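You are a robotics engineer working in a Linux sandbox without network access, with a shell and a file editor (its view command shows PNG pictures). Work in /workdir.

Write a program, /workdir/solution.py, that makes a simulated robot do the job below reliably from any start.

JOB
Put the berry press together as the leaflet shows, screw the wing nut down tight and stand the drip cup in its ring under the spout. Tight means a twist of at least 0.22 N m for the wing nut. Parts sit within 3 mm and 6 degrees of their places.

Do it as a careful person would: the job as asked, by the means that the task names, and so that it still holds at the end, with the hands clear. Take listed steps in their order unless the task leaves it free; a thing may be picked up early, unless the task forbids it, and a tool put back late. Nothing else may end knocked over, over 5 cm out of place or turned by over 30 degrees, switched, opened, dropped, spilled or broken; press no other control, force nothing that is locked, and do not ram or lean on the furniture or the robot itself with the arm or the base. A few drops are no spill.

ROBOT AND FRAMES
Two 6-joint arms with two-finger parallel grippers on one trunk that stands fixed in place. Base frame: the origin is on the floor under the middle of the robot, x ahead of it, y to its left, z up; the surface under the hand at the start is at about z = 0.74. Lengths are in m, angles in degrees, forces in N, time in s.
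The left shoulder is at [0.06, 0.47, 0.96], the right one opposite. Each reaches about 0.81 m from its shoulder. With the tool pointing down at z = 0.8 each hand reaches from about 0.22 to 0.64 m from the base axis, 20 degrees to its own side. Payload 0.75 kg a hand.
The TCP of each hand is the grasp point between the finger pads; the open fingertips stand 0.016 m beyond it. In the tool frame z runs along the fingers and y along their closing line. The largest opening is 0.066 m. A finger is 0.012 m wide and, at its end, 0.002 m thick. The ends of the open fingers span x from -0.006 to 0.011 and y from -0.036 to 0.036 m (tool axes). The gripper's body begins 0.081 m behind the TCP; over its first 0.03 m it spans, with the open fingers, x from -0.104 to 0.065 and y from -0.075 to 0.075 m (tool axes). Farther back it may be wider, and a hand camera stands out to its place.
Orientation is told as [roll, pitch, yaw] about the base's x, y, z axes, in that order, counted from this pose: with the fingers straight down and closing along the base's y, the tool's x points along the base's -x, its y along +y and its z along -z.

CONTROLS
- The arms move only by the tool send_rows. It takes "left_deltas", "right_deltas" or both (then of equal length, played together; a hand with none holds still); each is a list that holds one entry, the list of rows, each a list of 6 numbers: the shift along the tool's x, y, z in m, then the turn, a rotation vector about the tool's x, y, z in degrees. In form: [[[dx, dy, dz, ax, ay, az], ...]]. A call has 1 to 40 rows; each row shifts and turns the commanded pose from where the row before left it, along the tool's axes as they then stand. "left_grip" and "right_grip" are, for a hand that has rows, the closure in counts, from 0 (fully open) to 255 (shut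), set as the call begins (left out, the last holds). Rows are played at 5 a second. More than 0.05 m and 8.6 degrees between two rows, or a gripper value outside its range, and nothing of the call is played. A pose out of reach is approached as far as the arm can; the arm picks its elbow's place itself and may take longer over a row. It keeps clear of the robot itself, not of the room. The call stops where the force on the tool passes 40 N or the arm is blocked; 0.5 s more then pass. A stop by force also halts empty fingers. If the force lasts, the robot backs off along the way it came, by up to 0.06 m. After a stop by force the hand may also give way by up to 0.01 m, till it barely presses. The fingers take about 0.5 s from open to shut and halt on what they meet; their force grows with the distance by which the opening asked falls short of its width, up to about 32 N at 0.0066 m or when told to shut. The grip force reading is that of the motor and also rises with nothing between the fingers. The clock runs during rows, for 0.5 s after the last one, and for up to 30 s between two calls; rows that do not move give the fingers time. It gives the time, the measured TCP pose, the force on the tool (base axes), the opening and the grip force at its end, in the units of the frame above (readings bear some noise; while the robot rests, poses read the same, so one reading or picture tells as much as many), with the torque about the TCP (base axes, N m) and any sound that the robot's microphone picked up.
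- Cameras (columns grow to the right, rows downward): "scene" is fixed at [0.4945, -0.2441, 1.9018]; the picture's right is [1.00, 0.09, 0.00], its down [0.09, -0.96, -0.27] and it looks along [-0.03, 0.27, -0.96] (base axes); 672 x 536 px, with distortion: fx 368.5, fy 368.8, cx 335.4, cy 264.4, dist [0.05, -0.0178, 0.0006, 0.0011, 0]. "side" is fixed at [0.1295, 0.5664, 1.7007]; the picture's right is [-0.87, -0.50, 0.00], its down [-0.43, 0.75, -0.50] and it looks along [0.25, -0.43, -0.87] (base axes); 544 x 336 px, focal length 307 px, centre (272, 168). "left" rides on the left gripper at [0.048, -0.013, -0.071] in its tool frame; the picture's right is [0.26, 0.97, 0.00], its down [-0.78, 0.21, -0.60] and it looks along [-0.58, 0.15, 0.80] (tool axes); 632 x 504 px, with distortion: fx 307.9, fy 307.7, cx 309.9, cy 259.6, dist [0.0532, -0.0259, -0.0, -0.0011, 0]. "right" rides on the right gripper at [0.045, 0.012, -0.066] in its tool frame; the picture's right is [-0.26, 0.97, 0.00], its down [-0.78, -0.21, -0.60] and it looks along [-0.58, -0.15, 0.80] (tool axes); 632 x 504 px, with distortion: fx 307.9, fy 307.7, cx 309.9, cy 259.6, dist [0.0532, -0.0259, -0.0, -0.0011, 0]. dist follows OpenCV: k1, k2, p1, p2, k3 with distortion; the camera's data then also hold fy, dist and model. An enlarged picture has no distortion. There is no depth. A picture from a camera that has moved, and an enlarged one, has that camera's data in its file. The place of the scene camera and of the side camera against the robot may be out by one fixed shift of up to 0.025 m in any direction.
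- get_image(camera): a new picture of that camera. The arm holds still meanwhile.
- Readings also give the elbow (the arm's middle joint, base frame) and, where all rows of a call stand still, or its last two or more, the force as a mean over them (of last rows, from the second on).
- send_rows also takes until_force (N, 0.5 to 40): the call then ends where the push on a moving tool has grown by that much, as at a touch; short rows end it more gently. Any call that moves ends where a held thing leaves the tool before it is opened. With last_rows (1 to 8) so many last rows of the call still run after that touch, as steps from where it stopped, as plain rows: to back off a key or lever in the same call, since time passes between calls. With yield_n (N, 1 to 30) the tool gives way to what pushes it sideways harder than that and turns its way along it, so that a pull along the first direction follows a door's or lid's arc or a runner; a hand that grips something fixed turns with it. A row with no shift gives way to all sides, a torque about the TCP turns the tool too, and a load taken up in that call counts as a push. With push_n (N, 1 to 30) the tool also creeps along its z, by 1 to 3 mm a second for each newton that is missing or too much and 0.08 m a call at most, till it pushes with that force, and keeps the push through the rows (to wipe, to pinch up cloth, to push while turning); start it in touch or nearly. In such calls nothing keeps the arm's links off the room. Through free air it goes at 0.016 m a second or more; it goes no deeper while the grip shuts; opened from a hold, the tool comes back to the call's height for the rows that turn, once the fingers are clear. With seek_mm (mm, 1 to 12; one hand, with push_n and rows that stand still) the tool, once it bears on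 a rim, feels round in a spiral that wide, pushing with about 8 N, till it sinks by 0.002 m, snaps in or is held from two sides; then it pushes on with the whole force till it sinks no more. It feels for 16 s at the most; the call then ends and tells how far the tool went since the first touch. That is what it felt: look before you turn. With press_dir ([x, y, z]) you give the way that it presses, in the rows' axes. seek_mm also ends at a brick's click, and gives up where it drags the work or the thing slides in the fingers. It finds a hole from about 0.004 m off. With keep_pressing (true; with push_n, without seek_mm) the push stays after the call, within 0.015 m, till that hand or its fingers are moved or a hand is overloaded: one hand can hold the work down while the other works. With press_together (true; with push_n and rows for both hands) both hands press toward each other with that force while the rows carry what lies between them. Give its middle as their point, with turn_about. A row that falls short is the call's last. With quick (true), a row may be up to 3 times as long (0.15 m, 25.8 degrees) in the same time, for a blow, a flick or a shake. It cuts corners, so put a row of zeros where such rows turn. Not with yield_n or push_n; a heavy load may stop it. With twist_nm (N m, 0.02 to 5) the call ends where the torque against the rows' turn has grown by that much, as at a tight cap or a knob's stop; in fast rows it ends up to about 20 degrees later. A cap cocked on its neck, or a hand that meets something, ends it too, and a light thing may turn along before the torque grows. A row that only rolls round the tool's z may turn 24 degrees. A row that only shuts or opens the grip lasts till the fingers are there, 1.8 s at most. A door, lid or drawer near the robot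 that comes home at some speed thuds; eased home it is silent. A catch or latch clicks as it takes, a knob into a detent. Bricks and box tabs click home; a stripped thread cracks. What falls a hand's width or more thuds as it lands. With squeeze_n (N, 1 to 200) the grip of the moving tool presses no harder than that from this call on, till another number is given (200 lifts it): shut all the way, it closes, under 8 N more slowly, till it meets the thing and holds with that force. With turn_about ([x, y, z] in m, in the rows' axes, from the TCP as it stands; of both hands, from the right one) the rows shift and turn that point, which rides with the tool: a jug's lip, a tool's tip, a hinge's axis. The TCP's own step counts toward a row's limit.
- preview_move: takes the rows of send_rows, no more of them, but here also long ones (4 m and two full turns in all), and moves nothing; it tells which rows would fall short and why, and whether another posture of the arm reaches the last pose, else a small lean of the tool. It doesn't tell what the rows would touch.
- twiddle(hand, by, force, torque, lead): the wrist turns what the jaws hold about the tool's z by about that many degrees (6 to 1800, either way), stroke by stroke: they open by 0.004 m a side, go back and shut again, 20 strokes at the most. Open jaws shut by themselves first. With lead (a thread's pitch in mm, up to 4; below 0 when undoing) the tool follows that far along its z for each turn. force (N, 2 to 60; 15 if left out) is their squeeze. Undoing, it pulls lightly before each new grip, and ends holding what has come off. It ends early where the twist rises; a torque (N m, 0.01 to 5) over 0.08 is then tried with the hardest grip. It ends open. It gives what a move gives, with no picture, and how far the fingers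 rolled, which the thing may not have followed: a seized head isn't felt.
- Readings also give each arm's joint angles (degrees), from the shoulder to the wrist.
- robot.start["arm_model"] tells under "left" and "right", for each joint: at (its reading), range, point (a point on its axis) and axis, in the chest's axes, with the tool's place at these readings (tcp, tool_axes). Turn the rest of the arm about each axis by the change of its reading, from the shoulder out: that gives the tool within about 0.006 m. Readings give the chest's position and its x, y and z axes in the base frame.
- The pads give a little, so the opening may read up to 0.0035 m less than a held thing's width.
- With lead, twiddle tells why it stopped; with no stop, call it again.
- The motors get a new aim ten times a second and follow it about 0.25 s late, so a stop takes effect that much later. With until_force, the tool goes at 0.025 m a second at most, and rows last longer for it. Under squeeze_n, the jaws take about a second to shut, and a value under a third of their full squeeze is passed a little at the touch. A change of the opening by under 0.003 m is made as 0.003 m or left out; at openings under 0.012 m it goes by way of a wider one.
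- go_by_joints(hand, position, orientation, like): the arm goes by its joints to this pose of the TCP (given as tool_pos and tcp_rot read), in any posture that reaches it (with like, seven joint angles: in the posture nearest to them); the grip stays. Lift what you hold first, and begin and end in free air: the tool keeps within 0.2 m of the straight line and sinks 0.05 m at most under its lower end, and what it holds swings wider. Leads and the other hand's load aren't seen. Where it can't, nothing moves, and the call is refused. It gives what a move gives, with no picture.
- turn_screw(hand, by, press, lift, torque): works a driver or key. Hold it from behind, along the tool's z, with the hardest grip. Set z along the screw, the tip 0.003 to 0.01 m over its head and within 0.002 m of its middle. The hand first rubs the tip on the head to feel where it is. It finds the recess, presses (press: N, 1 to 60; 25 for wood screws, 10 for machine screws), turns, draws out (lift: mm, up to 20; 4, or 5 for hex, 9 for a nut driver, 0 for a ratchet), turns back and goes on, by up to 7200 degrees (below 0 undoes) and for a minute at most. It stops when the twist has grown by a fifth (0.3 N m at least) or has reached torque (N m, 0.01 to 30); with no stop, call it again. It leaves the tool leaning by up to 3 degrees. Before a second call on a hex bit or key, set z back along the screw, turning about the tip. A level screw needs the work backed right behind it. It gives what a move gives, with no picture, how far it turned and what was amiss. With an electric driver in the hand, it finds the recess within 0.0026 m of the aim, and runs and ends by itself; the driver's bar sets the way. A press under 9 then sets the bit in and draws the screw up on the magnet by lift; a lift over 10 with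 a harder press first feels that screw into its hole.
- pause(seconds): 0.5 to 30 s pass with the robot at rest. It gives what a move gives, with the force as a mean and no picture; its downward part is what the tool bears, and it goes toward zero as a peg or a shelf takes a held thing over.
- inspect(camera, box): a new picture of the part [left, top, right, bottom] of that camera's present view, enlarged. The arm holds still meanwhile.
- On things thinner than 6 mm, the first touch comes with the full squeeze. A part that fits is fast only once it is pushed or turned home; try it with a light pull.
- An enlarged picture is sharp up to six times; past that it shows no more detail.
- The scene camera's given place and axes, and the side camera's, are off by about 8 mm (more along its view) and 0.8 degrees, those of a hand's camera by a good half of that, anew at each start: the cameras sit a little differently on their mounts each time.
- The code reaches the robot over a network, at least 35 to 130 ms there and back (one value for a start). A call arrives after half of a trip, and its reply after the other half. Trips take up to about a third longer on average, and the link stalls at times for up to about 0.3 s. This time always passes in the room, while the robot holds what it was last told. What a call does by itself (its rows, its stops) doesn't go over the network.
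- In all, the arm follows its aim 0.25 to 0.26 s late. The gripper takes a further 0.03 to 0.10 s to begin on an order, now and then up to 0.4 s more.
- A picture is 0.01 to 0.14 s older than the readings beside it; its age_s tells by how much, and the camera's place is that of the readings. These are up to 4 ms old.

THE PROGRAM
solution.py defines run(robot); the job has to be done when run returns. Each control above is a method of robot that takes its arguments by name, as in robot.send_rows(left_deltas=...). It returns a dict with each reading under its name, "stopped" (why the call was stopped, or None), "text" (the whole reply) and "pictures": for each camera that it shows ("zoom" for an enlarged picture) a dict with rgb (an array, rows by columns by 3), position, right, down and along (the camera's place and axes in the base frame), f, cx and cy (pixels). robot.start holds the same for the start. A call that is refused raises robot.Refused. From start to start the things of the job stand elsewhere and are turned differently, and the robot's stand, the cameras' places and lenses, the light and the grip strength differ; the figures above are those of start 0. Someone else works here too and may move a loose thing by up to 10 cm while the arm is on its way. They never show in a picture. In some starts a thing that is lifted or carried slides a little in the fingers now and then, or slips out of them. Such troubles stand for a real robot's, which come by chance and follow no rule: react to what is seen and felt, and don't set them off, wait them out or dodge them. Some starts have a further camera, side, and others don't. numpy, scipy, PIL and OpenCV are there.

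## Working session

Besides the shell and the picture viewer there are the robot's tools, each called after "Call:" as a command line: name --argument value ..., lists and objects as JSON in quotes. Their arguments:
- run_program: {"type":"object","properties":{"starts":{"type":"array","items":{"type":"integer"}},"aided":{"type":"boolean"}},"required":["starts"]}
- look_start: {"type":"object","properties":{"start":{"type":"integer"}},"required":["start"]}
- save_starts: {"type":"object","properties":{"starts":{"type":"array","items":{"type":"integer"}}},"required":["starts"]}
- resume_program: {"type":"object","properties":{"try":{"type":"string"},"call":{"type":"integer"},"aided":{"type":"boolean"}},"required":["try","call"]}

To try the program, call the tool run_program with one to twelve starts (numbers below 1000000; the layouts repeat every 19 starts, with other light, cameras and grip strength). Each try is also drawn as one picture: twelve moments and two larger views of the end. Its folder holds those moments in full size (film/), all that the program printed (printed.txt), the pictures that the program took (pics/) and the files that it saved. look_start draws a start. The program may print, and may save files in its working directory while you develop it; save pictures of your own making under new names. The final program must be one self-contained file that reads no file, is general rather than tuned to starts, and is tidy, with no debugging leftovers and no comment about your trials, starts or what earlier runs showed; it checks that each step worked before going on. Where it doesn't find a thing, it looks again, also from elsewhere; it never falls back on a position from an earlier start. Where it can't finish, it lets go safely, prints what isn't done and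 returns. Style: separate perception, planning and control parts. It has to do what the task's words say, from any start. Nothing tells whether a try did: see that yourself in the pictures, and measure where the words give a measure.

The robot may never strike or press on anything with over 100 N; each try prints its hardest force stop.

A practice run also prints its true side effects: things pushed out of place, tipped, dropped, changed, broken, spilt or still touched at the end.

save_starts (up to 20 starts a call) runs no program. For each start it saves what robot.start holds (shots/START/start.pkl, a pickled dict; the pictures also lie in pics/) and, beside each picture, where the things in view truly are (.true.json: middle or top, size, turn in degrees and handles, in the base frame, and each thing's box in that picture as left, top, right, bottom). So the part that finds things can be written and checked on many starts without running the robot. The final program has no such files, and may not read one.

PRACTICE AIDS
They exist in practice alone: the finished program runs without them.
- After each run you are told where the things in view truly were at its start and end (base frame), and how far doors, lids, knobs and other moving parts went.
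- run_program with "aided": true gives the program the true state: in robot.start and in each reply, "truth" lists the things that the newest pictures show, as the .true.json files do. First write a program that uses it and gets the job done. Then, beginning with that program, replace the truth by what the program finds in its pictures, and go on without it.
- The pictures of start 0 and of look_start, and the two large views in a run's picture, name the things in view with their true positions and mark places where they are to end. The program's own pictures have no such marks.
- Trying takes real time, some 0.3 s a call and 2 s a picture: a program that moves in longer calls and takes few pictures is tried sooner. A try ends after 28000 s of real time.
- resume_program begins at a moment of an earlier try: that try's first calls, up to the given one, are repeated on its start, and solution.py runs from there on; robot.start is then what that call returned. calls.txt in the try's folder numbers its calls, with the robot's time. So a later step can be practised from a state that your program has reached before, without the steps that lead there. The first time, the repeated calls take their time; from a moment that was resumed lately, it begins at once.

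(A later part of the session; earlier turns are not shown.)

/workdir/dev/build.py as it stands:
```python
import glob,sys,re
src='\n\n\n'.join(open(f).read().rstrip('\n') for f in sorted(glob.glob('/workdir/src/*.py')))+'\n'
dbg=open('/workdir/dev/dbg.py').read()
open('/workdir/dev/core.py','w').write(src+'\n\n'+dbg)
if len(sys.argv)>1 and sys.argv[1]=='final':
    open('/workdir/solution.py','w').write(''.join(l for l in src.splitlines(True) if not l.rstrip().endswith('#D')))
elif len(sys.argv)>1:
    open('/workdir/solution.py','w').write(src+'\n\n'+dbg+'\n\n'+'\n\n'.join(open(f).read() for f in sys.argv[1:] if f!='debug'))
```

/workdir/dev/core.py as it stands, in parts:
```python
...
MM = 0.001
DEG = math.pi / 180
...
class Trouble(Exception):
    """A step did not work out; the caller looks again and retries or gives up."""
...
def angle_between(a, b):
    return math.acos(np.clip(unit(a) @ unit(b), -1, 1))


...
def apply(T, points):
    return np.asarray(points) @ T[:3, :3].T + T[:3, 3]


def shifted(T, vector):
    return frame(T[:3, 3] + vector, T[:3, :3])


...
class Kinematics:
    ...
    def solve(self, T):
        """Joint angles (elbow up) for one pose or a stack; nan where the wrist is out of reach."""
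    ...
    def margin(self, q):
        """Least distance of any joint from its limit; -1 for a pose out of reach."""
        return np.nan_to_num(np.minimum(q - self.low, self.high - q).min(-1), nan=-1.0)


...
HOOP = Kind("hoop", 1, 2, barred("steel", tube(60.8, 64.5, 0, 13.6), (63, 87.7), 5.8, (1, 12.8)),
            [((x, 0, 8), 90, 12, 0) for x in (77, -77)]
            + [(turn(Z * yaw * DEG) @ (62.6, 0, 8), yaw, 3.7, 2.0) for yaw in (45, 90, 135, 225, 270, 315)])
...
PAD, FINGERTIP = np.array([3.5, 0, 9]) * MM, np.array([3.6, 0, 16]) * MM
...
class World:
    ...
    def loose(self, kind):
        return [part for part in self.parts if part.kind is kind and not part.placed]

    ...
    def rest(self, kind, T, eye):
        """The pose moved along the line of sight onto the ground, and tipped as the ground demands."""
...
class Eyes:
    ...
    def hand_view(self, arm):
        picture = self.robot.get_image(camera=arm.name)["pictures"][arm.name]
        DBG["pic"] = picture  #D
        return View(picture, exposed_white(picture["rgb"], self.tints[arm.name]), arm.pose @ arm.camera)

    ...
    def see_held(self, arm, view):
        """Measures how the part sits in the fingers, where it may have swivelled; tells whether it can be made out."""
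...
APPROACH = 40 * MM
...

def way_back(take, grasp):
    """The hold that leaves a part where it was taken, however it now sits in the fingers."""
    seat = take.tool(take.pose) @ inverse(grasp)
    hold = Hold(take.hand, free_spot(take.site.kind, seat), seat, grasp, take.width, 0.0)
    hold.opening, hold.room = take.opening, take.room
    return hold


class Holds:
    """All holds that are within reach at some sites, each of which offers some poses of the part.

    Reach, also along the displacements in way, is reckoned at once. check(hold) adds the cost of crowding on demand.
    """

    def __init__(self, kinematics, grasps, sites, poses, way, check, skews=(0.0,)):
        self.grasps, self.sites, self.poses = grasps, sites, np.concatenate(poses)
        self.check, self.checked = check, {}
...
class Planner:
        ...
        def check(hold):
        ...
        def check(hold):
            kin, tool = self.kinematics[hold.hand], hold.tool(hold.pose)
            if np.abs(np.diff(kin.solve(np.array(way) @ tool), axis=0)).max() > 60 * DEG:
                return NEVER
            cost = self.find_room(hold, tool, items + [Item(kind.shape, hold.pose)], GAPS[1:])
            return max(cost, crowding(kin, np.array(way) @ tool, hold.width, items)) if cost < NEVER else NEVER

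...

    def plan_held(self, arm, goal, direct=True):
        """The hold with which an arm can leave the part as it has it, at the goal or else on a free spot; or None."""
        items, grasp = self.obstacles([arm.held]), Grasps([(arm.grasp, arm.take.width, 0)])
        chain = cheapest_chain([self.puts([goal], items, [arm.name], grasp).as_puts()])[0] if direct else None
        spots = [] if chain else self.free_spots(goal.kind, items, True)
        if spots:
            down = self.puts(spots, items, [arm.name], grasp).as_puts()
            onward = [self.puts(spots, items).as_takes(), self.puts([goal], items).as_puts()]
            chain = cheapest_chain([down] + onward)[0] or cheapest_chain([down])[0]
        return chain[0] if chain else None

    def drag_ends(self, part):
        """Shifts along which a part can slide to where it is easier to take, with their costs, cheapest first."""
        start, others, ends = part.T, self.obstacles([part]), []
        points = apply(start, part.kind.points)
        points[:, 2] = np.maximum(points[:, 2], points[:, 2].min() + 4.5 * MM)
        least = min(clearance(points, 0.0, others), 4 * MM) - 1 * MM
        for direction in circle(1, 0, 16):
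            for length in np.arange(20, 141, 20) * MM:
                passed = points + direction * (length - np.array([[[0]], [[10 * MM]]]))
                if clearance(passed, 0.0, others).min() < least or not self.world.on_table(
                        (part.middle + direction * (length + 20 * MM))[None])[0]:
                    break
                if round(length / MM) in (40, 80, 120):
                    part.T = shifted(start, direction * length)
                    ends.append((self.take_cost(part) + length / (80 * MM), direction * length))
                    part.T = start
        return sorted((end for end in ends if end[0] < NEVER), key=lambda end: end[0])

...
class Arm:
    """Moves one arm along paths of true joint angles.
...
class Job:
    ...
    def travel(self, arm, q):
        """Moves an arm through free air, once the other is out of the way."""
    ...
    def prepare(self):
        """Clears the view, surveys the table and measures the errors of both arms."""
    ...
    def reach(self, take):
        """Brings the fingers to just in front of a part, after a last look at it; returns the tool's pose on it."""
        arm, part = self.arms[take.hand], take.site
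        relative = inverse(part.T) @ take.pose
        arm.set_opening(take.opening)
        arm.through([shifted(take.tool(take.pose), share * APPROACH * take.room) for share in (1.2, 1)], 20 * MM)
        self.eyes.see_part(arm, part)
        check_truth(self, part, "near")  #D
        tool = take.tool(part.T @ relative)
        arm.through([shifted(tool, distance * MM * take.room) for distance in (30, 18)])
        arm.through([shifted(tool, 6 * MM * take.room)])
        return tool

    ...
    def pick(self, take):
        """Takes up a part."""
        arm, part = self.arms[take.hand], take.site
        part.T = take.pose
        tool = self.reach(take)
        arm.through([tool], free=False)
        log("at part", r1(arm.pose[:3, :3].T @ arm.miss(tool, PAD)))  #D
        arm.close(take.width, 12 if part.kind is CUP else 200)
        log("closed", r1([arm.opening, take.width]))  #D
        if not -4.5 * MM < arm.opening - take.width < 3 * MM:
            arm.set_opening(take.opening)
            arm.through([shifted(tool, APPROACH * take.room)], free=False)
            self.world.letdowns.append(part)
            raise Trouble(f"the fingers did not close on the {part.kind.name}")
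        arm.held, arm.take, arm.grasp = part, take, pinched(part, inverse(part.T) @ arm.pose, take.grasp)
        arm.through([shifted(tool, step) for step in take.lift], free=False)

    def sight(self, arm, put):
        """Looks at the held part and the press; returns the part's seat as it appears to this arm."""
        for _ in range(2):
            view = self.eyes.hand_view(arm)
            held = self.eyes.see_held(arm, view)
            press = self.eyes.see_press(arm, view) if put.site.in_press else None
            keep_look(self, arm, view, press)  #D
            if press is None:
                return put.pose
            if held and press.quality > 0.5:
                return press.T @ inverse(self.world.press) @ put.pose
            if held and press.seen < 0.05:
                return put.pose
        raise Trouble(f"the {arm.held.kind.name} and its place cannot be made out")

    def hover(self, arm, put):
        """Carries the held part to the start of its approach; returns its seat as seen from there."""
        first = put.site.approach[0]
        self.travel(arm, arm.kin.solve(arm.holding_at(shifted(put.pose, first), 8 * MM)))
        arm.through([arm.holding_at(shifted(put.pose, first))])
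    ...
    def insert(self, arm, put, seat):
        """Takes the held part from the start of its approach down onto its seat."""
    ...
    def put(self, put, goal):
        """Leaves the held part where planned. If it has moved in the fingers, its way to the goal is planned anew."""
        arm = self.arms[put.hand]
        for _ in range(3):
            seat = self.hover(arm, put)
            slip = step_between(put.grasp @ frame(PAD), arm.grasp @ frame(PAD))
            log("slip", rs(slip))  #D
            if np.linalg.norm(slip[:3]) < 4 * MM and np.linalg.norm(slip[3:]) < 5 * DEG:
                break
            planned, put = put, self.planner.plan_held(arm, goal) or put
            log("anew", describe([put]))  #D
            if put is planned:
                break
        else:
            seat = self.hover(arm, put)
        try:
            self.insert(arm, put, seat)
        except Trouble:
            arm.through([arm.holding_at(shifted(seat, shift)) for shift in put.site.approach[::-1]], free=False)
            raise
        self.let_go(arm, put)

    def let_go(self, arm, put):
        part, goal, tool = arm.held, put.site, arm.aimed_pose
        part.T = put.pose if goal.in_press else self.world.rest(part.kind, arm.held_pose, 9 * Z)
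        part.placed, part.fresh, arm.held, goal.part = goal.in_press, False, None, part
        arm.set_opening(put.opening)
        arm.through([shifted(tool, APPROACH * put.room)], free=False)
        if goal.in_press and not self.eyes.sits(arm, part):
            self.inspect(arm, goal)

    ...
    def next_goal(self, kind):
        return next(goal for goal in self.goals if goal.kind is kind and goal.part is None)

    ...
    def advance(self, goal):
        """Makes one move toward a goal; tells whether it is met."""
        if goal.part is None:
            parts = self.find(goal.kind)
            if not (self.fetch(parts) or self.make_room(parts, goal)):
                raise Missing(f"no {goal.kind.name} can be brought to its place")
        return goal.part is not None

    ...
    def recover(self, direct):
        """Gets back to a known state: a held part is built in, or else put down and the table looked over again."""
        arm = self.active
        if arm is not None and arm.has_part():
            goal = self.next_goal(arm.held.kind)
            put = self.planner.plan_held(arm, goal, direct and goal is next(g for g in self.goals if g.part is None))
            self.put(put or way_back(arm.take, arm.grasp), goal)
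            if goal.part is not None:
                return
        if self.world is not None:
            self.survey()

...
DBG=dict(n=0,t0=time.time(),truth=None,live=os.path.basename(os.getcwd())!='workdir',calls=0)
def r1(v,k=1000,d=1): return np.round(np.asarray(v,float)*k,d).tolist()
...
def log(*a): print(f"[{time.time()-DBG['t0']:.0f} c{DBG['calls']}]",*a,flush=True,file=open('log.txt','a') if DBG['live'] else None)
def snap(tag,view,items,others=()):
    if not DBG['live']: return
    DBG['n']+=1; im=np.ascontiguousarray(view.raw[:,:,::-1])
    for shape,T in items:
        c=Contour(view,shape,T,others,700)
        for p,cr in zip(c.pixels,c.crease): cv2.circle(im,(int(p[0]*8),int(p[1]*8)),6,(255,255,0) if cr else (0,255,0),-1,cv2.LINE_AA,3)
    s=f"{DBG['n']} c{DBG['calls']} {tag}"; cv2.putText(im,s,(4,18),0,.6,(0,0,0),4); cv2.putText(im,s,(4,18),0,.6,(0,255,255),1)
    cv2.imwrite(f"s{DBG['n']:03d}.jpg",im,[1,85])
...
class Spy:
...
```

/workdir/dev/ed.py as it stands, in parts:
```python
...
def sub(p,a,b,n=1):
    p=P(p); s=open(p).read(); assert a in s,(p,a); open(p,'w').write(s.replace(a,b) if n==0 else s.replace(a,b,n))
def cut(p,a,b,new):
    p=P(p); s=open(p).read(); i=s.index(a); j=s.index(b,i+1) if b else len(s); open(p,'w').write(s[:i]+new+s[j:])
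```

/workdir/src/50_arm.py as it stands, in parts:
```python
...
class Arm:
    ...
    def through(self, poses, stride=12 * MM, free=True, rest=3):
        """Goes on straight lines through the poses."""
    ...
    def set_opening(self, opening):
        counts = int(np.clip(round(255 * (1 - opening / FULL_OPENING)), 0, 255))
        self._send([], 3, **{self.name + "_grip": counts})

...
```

View /tmp/v.jpg

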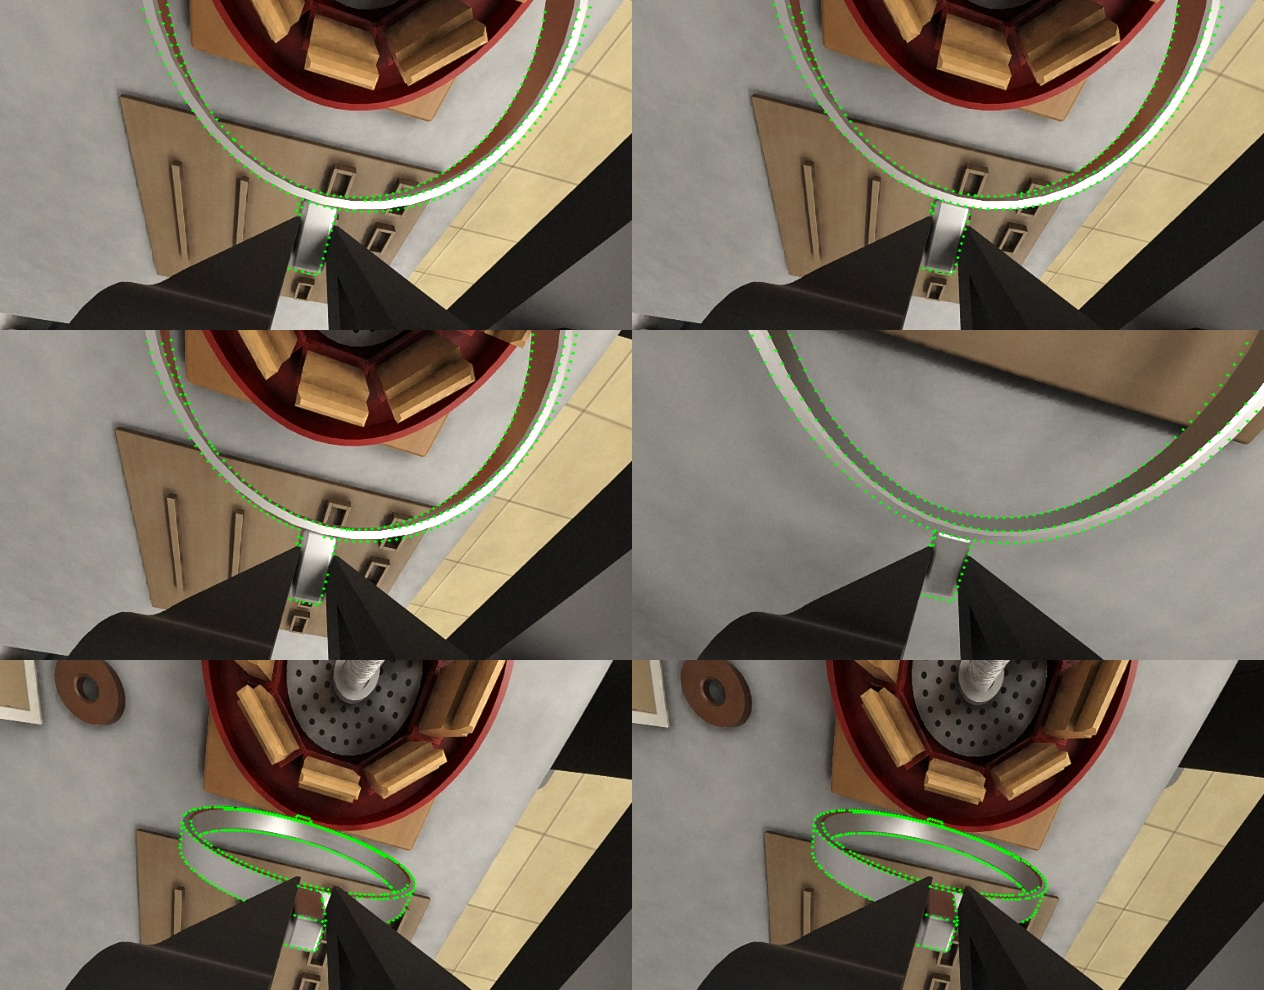

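```bash
cd /workdir; cat > /tmp/e.py <<'E'
import sys; sys.path.insert(0,'dev')
from ed import *
cut('42','def way_back(take, grasp):','class Holds:','')
sub('42','''    def drag_ends(self, part):''','''    def way_back(self, arm):
        """Poses of the tool that lay the held part down where it was, on an arc round its far end, as it may hang down."""
        tool, hanging = arm.take.tool(arm.held.T), arm.held_pose @ np.r_[arm.held.shape.middle, 1]
        span = 2.1 * (arm.held.middle - apply(tool, PAD)) * [1, 1, 0]
        droop = angle_between(hanging[:3] - apply(arm.pose, PAD), -Z)
        poses = np.array([shifted(tool, (1 - math.cos(angle)) * span + (np.linalg.norm(span) * math.sin(angle) + rise) * Z)
                          for angle, rise in np.linspace((np.clip(110 * DEG - droop, 0, 90 * DEG), 40 * MM), (0, 3 * MM), 10)])
        return poses[(arm.kin.margin(arm.kin.solve(poses)) > 0) | (np.arange(10) == 9)]

    def drag_ends(self, part):''')
sub('60','''        arm.through([shifted(tool, step) for step in take.lift], free=False)

''','''        arm.through([shifted(tool, step) for step in take.lift], free=False)
        if part.kind is HOOP:
            self.check_grasp(arm, self.eyes.hand_view(arm))

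    def check_grasp(self, arm, view):
        """Looks at the part in the fingers; tells whether it can be made out. A hoop that has begun to tip will go on."""
        seen = self.eyes.see_held(arm, view)
        swivel = angle_between(arm.grasp[:3, 2], arm.take.grasp[:3, 2])
        if arm.held.kind is HOOP and swivel > (12 + 3 * len(self.troubles)) * DEG:
            snap("droop", view, [(arm.held.shape, arm.held_pose)])  #D
            raise Trouble("the hoop hangs down in the fingers")
        return seen

    def lay_back(self, arm):
        """Leaves the held part where it was taken."""
        first, *onward = self.planner.way_back(arm)
        self.travel(arm, arm.kin.solve(first))
        arm.through(onward or [first], 8 * MM, free=False)
        arm.release(arm.take)

''')
sub('60','held = self.eyes.see_held(arm, view)','held = self.check_grasp(arm, view)')
cut('60','        part, goal, tool = arm.held, put.site, arm.aimed_pose','        if goal.in_press and not self.eyes.sits','''        part, goal = arm.held, put.site
        part.T = put.pose if goal.in_press else self.world.rest(part.kind, arm.held_pose, 9 * Z)
        part.placed, part.fresh, goal.part = goal.in_press, False, part
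        arm.release(put)
''')
sub('60','''            arm.set_opening(take.opening)
            arm.through([shifted(tool, APPROACH * take.room)], free=False)
            self.world.letdowns''','''            arm.release(take)
            self.world.letdowns''')
cut('60','            put = self.planner.plan_held(arm, goal, direct and','            if goal.part is not None:','''            direct = direct and goal is next(other for other in self.goals if other.part is None)
            put = None if goal.kind is HOOP else self.planner.plan_held(arm, goal, direct)
            if put is None:
                self.lay_back(arm)
            else:
                self.put(put, goal)
''')
sub('60','self.planner.plan_held(arm, goal) or put','self.planner.plan_held(arm, goal, put.site is goal) or put')
sub('42','def plan_held(self, arm, goal, direct=True):','def plan_held(self, arm, goal, direct):')
open('src/50_arm.py','a').write('''
    def release(self, hold):
        """Opens the fingers and withdraws them the way that a hold has room for."""
        self.held = None
        self.set_opening(hold.opening)
        self.through([shifted(self.aimed_pose, APPROACH * hold.room)], free=False)
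''')
E
python3 /tmp/e.py; tail -22 src/50_arm.py; grep -n "def angle_between" -A4 src/10*; grep -n "def between" -A8 src/10*
```

```text
            self.through([self.holding_at(seat, height)], stride / 2, free=False)
            lag, load = self.height_over(seat) - height, self.force[2] - unloaded
            stalled = before - self.height_over(seat) < 0.3 * stride
            log("   lower", r1([height, lag]), round(load, 1))  #D
            if lag > 11 * MM or stalled and (lag > 6 * MM or lag > 2.5 * MM and load > 6):
                break
        return self.height_over(seat)

    def set_opening(self, opening):
        counts = int(np.clip(round(255 * (1 - opening / FULL_OPENING)), 0, 255))
        self._send([], 3, **{self.name + "_grip": counts})

    def close(self, width, force=200):
        """Shuts the fingers on a part, the last millimetres gently."""
        self.set_opening(width + 4 * MM)
        self._send([], 7, squeeze_n=force, **{self.name + "_grip": 255})

    def release(self, hold):
        """Opens the fingers and withdraws them the way that a hold has room for."""
        self.held = None
        self.set_opening(hold.opening)
        self.through([shifted(self.aimed_pose, APPROACH * hold.room)], free=False)
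28:def angle_between(a, b):
29-    return math.acos(np.clip(unit(a) @ unit(b), -1, 1))
30-
31-
32-def wrap(angle, period=2 * math.pi):
99:def between(A, B, stride=5 * MM):
100-    """Poses on the straight way from A to B, without A."""
101-    step = step_between(A, B)
102-    count = max(1, math.ceil(np.linalg.norm(step[:3]) / stride), math.ceil(np.linalg.norm(step[3:]) * 0.12 / stride))
103-    return [moved(A, step * (k + 1) / count) for k in range(count)]
104-
105-
106-class Block:
107-    """A convex solid, given by its corners."""
```

```bash
cd /workdir; cat > dev/e_droop.py <<'E'
import traceback
def run(robot):
    DBG['keep']=True
    job=Job(Spy(robot)); plain=Arm.close; check=Job.check_grasp
    try:
        job.prepare(); goal=job.next_goal(HOOP)
        for force,skip in ((9,0),(9,1),(14,1)):
            def close(self,width,f=200): plain(self,width,force)
            n=[skip]
            def chk(self,arm,view):
                n[0]-=1
                return check(self,arm,view) if n[0]<0 else True
            Arm.close=close; Job.check_grasp=chk; Job.insert=lambda *a:(_ for _ in ()).throw(Trouble('no droop'))
            try: job.advance(goal)
            except Trouble as t: log('TROUBLE',t); print(t)
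            job.recover(False); log('recovered',[r1(p.middle) for p in job.world.loose(HOOP)])
    except Exception: log(traceback.format_exc()); print('EXC')
E
python3 dev/build.py dev/e_droop.py
```

```text
(no output)
```

Call:
run_program --starts '[31,43]'

```text
start 31: the program ran to its end; ended at 319 s after 139 calls; force stops 1, the hardest at 48 N; side effects: bp hoop is still touched; picture: runs/038_start31/film.png
truly, at the start (base frame, m): sieve disc middle [0.321, -0.189, 0.759], turned 174.0 degrees; basket stave middle [0.335, 0.604, 0.779], turned 45.0 degrees; basket stave middle [0.286, 0.439, 0.787], turned 104.0 degrees; basket stave middle [0.429, 0.424, 0.787], turned 15.0 degrees; basket stave middle [0.427, 0.362, 0.787], turned 32.0 degrees; basket stave middle [0.437, 0.316, 0.787], turned -103.0 degrees; basket stave middle [0.492, 0.289, 0.787], turned -16.0 degrees; basket stave middle [0.575, 0.237, 0.747], turned 140.0 degrees; basket stave middle [0.584, 0.177, 0.779], turned -25.0 degrees; steel hoop middle [0.574, 0.439, 0.76], turned 0.0 degrees; press plate middle [0.443, -0.133, 0.778], turned 176.0 degrees; spacer block middle [0.642, 0.174, 0.745], turned 82.0 degrees; spacer block middle [0.586, -0.302, 0.753], turned -5.0 degrees; thrust washer middle [0.431, -0.31, 0.76], turned -88.0 degrees; drip cup middle [0.595, -0.038, 0.757], turned -164.0 degrees; wing nut middle [0.64, -0.151, 0.752], turned 87.0 degrees
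truly, at the end (base frame, m): sieve disc middle [0.321, -0.189, 0.759], turned 174.0 degrees; basket stave middle [0.335, 0.604, 0.779], turned 45.0 degrees; basket stave middle [0.286, 0.439, 0.787], turned 104.0 degrees; basket stave middle [0.429, 0.424, 0.787], turned 15.0 degrees; basket stave middle [0.427, 0.362, 0.787], turned 32.0 degrees; basket stave middle [0.437, 0.316, 0.787], turned -103.0 degrees; basket stave middle [0.492, 0.289, 0.787], turned -16.0 degrees; basket stave middle [0.575, 0.237, 0.747], turned 140.0 degrees; basket stave middle [0.584, 0.177, 0.779], turned -25.0 degrees; steel hoop middle [0.586, 0.423, 0.825], turned -15.0 degrees; press plate middle [0.443, -0.133, 0.778], turned 176.0 degrees; spacer block middle [0.642, 0.174, 0.745], turned 82.0 degrees; spacer block middle [0.586, -0.302, 0.753], turned -5.0 degrees; thrust washer middle [0.431, -0.31, 0.76], turned -88.0 degrees; drip cup middle [0.595, -0.038, 0.757], turned -164.0 degrees; wing nut middle [0.64, -0.151, 0.752], turned 87.0 degrees
the hoop hangs down in the fingers
the left arm stopped: stopped in row 7 (left hand): the held thing left the tool; the commanded pose is now the measured one
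the hoop hangs down in the fingers
EXC

start 43: the program ran to its end; ended at 239 s after 91 calls; force stops 1, the hardest at 52 N; side effects: bp hoop is still touched; picture: runs/038_start43/film.png
truly, at the start (base frame, m): sieve disc middle [0.557, -0.23, 0.759], turned 24.0 degrees; basket stave middle [0.502, 0.358, 0.779], turned 1.0 degrees; basket stave middle [0.447, 0.409, 0.787], turned -161.0 degrees; basket stave middle [0.445, 0.458, 0.787], turned 160.0 degrees; basket stave middle [0.353, 0.563, 0.787], turned -172.0 degrees; basket stave middle [0.327, 0.687, 0.747], turned -92.0 degrees; basket stave middle [0.625, 0.312, 0.779], turned -115.0 degrees; basket stave middle [0.603, 0.271, 0.779], turned -107.0 degrees; basket stave middle [0.403, 0.363, 0.779], turned 178.0 degrees; steel hoop middle [0.542, 0.591, 0.761], turned -146.0 degrees; press plate middle [0.331, -0.104, 0.778], turned -91.0 degrees; spacer block middle [0.643, -0.11, 0.745], turned 70.0 degrees; spacer block middle [0.436, -0.095, 0.753], turned 115.0 degrees; thrust washer middle [0.458, -0.21, 0.76], turned -90.0 degrees; drip cup middle [0.627, 0.071, 0.757], turned 112.0 degrees; wing nut middle [0.361, -0.335, 0.752], turned -91.0 degrees
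truly, at the end (base frame, m): sieve disc middle [0.557, -0.23, 0.759], turned 24.0 degrees; basket stave middle [0.502, 0.358, 0.779], turned 1.0 degrees; basket stave middle [0.447, 0.409, 0.787], turned -161.0 degrees; basket stave middle [0.445, 0.458, 0.787], turned 159.0 degrees; basket stave middle [0.353, 0.563, 0.787], turned -172.0 degrees; basket stave middle [0.327, 0.687, 0.747], turned -92.0 degrees; basket stave middle [0.625, 0.312, 0.779], turned -115.0 degrees; basket stave middle [0.603, 0.271, 0.779], turned -107.0 degrees; basket stave middle [0.403, 0.363, 0.779], turned 178.0 degrees; steel hoop middle [0.518, 0.566, 0.836], turned 139.0 degrees; press plate middle [0.331, -0.104, 0.778], turned -91.0 degrees; spacer block middle [0.643, -0.11, 0.745], turned 70.0 degrees; spacer block middle [0.436, -0.095, 0.753], turned 115.0 degrees; thrust washer middle [0.458, -0.21, 0.76], turned -90.0 degrees; drip cup middle [0.627, 0.071, 0.757], turned 112.0 degrees; wing nut middle [0.361, -0.335, 0.752], turned -91.0 degrees
the hoop hangs down in the fingers
the hoop hangs down in the fingers
EXC
```

```bash
cd /workdir; ls; wc -l src/*; cat dev/build.py; cat dev/e_droop.py; cat dev/e_full.py
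```

```text
dev
pics
runs
shots
solution.py
src
src_027
src_030
src_032
src_034
src_036
src_v1
start0
    35 src/00_head.py
   263 src/10_geometry.py
    78 src/15_kinematics.py
   144 src/20_models.py
   374 src/30_vision.py
    28 src/32_mosaic.py
    46 src/35_calibration.py
   120 src/36_world.py
   140 src/37_detect.py
   219 src/38_eyes.py
    61 src/40_goals.py
   521 src/42_planner.py
   216 src/50_arm.py
   483 src/60_job.py
  2728 total
import glob,sys,re
src='\n\n\n'.join(open(f).read().rstrip('\n') for f in sorted(glob.glob('/workdir/src/*.py')))+'\n'
dbg=open('/workdir/dev/dbg.py').read()
open('/workdir/dev/core.py','w').write(src+'\n\n'+dbg)
if len(sys.argv)>1 and sys.argv[1]=='final':
    open('/workdir/solution.py','w').write(''.join(l for l in src.splitlines(True) if not l.rstrip().endswith('#D')))
elif len(sys.argv)>1:
    open('/workdir/solution.py','w').write(src+'\n\n'+dbg+'\n\n'+'\n\n'.join(open(f).read() for f in sys.argv[1:] if f!='debug'))
import traceback
def run(robot):
    DBG['keep']=True
    job=Job(Spy(robot)); plain=Arm.close; check=Job.check_grasp
    try:
        job.prepare(); goal=job.next_goal(HOOP)
        for force,skip in ((9,0),(9,1),(14,1)):
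            def close(self,width,f=200): plain(self,width,force)
            n=[skip]
            def chk(self,arm,view):
                n[0]-=1
                return check(self,arm,view) if n[0]<0 else True
            Arm.close=close; Job.check_grasp=chk; Job.insert=lambda *a:(_ for _ in ()).throw(Trouble('no droop'))
            try: job.advance(goal)
            except Trouble as t: log('TROUBLE',t); print(t)
            job.recover(False); log('recovered',[r1(p.middle) for p in job.world.loose(HOOP)])
    except Exception: log(traceback.format_exc()); print('EXC')
import traceback
plain_run=run
def run(robot):
    DBG['keep']=True
    try: plain_run(Spy(robot))
    except Exception: log(traceback.format_exc()); print('EXC')
    import resource; log('cpu',time.process_time(),'MB',resource.getrusage(0).ru_maxrss/1024)
```

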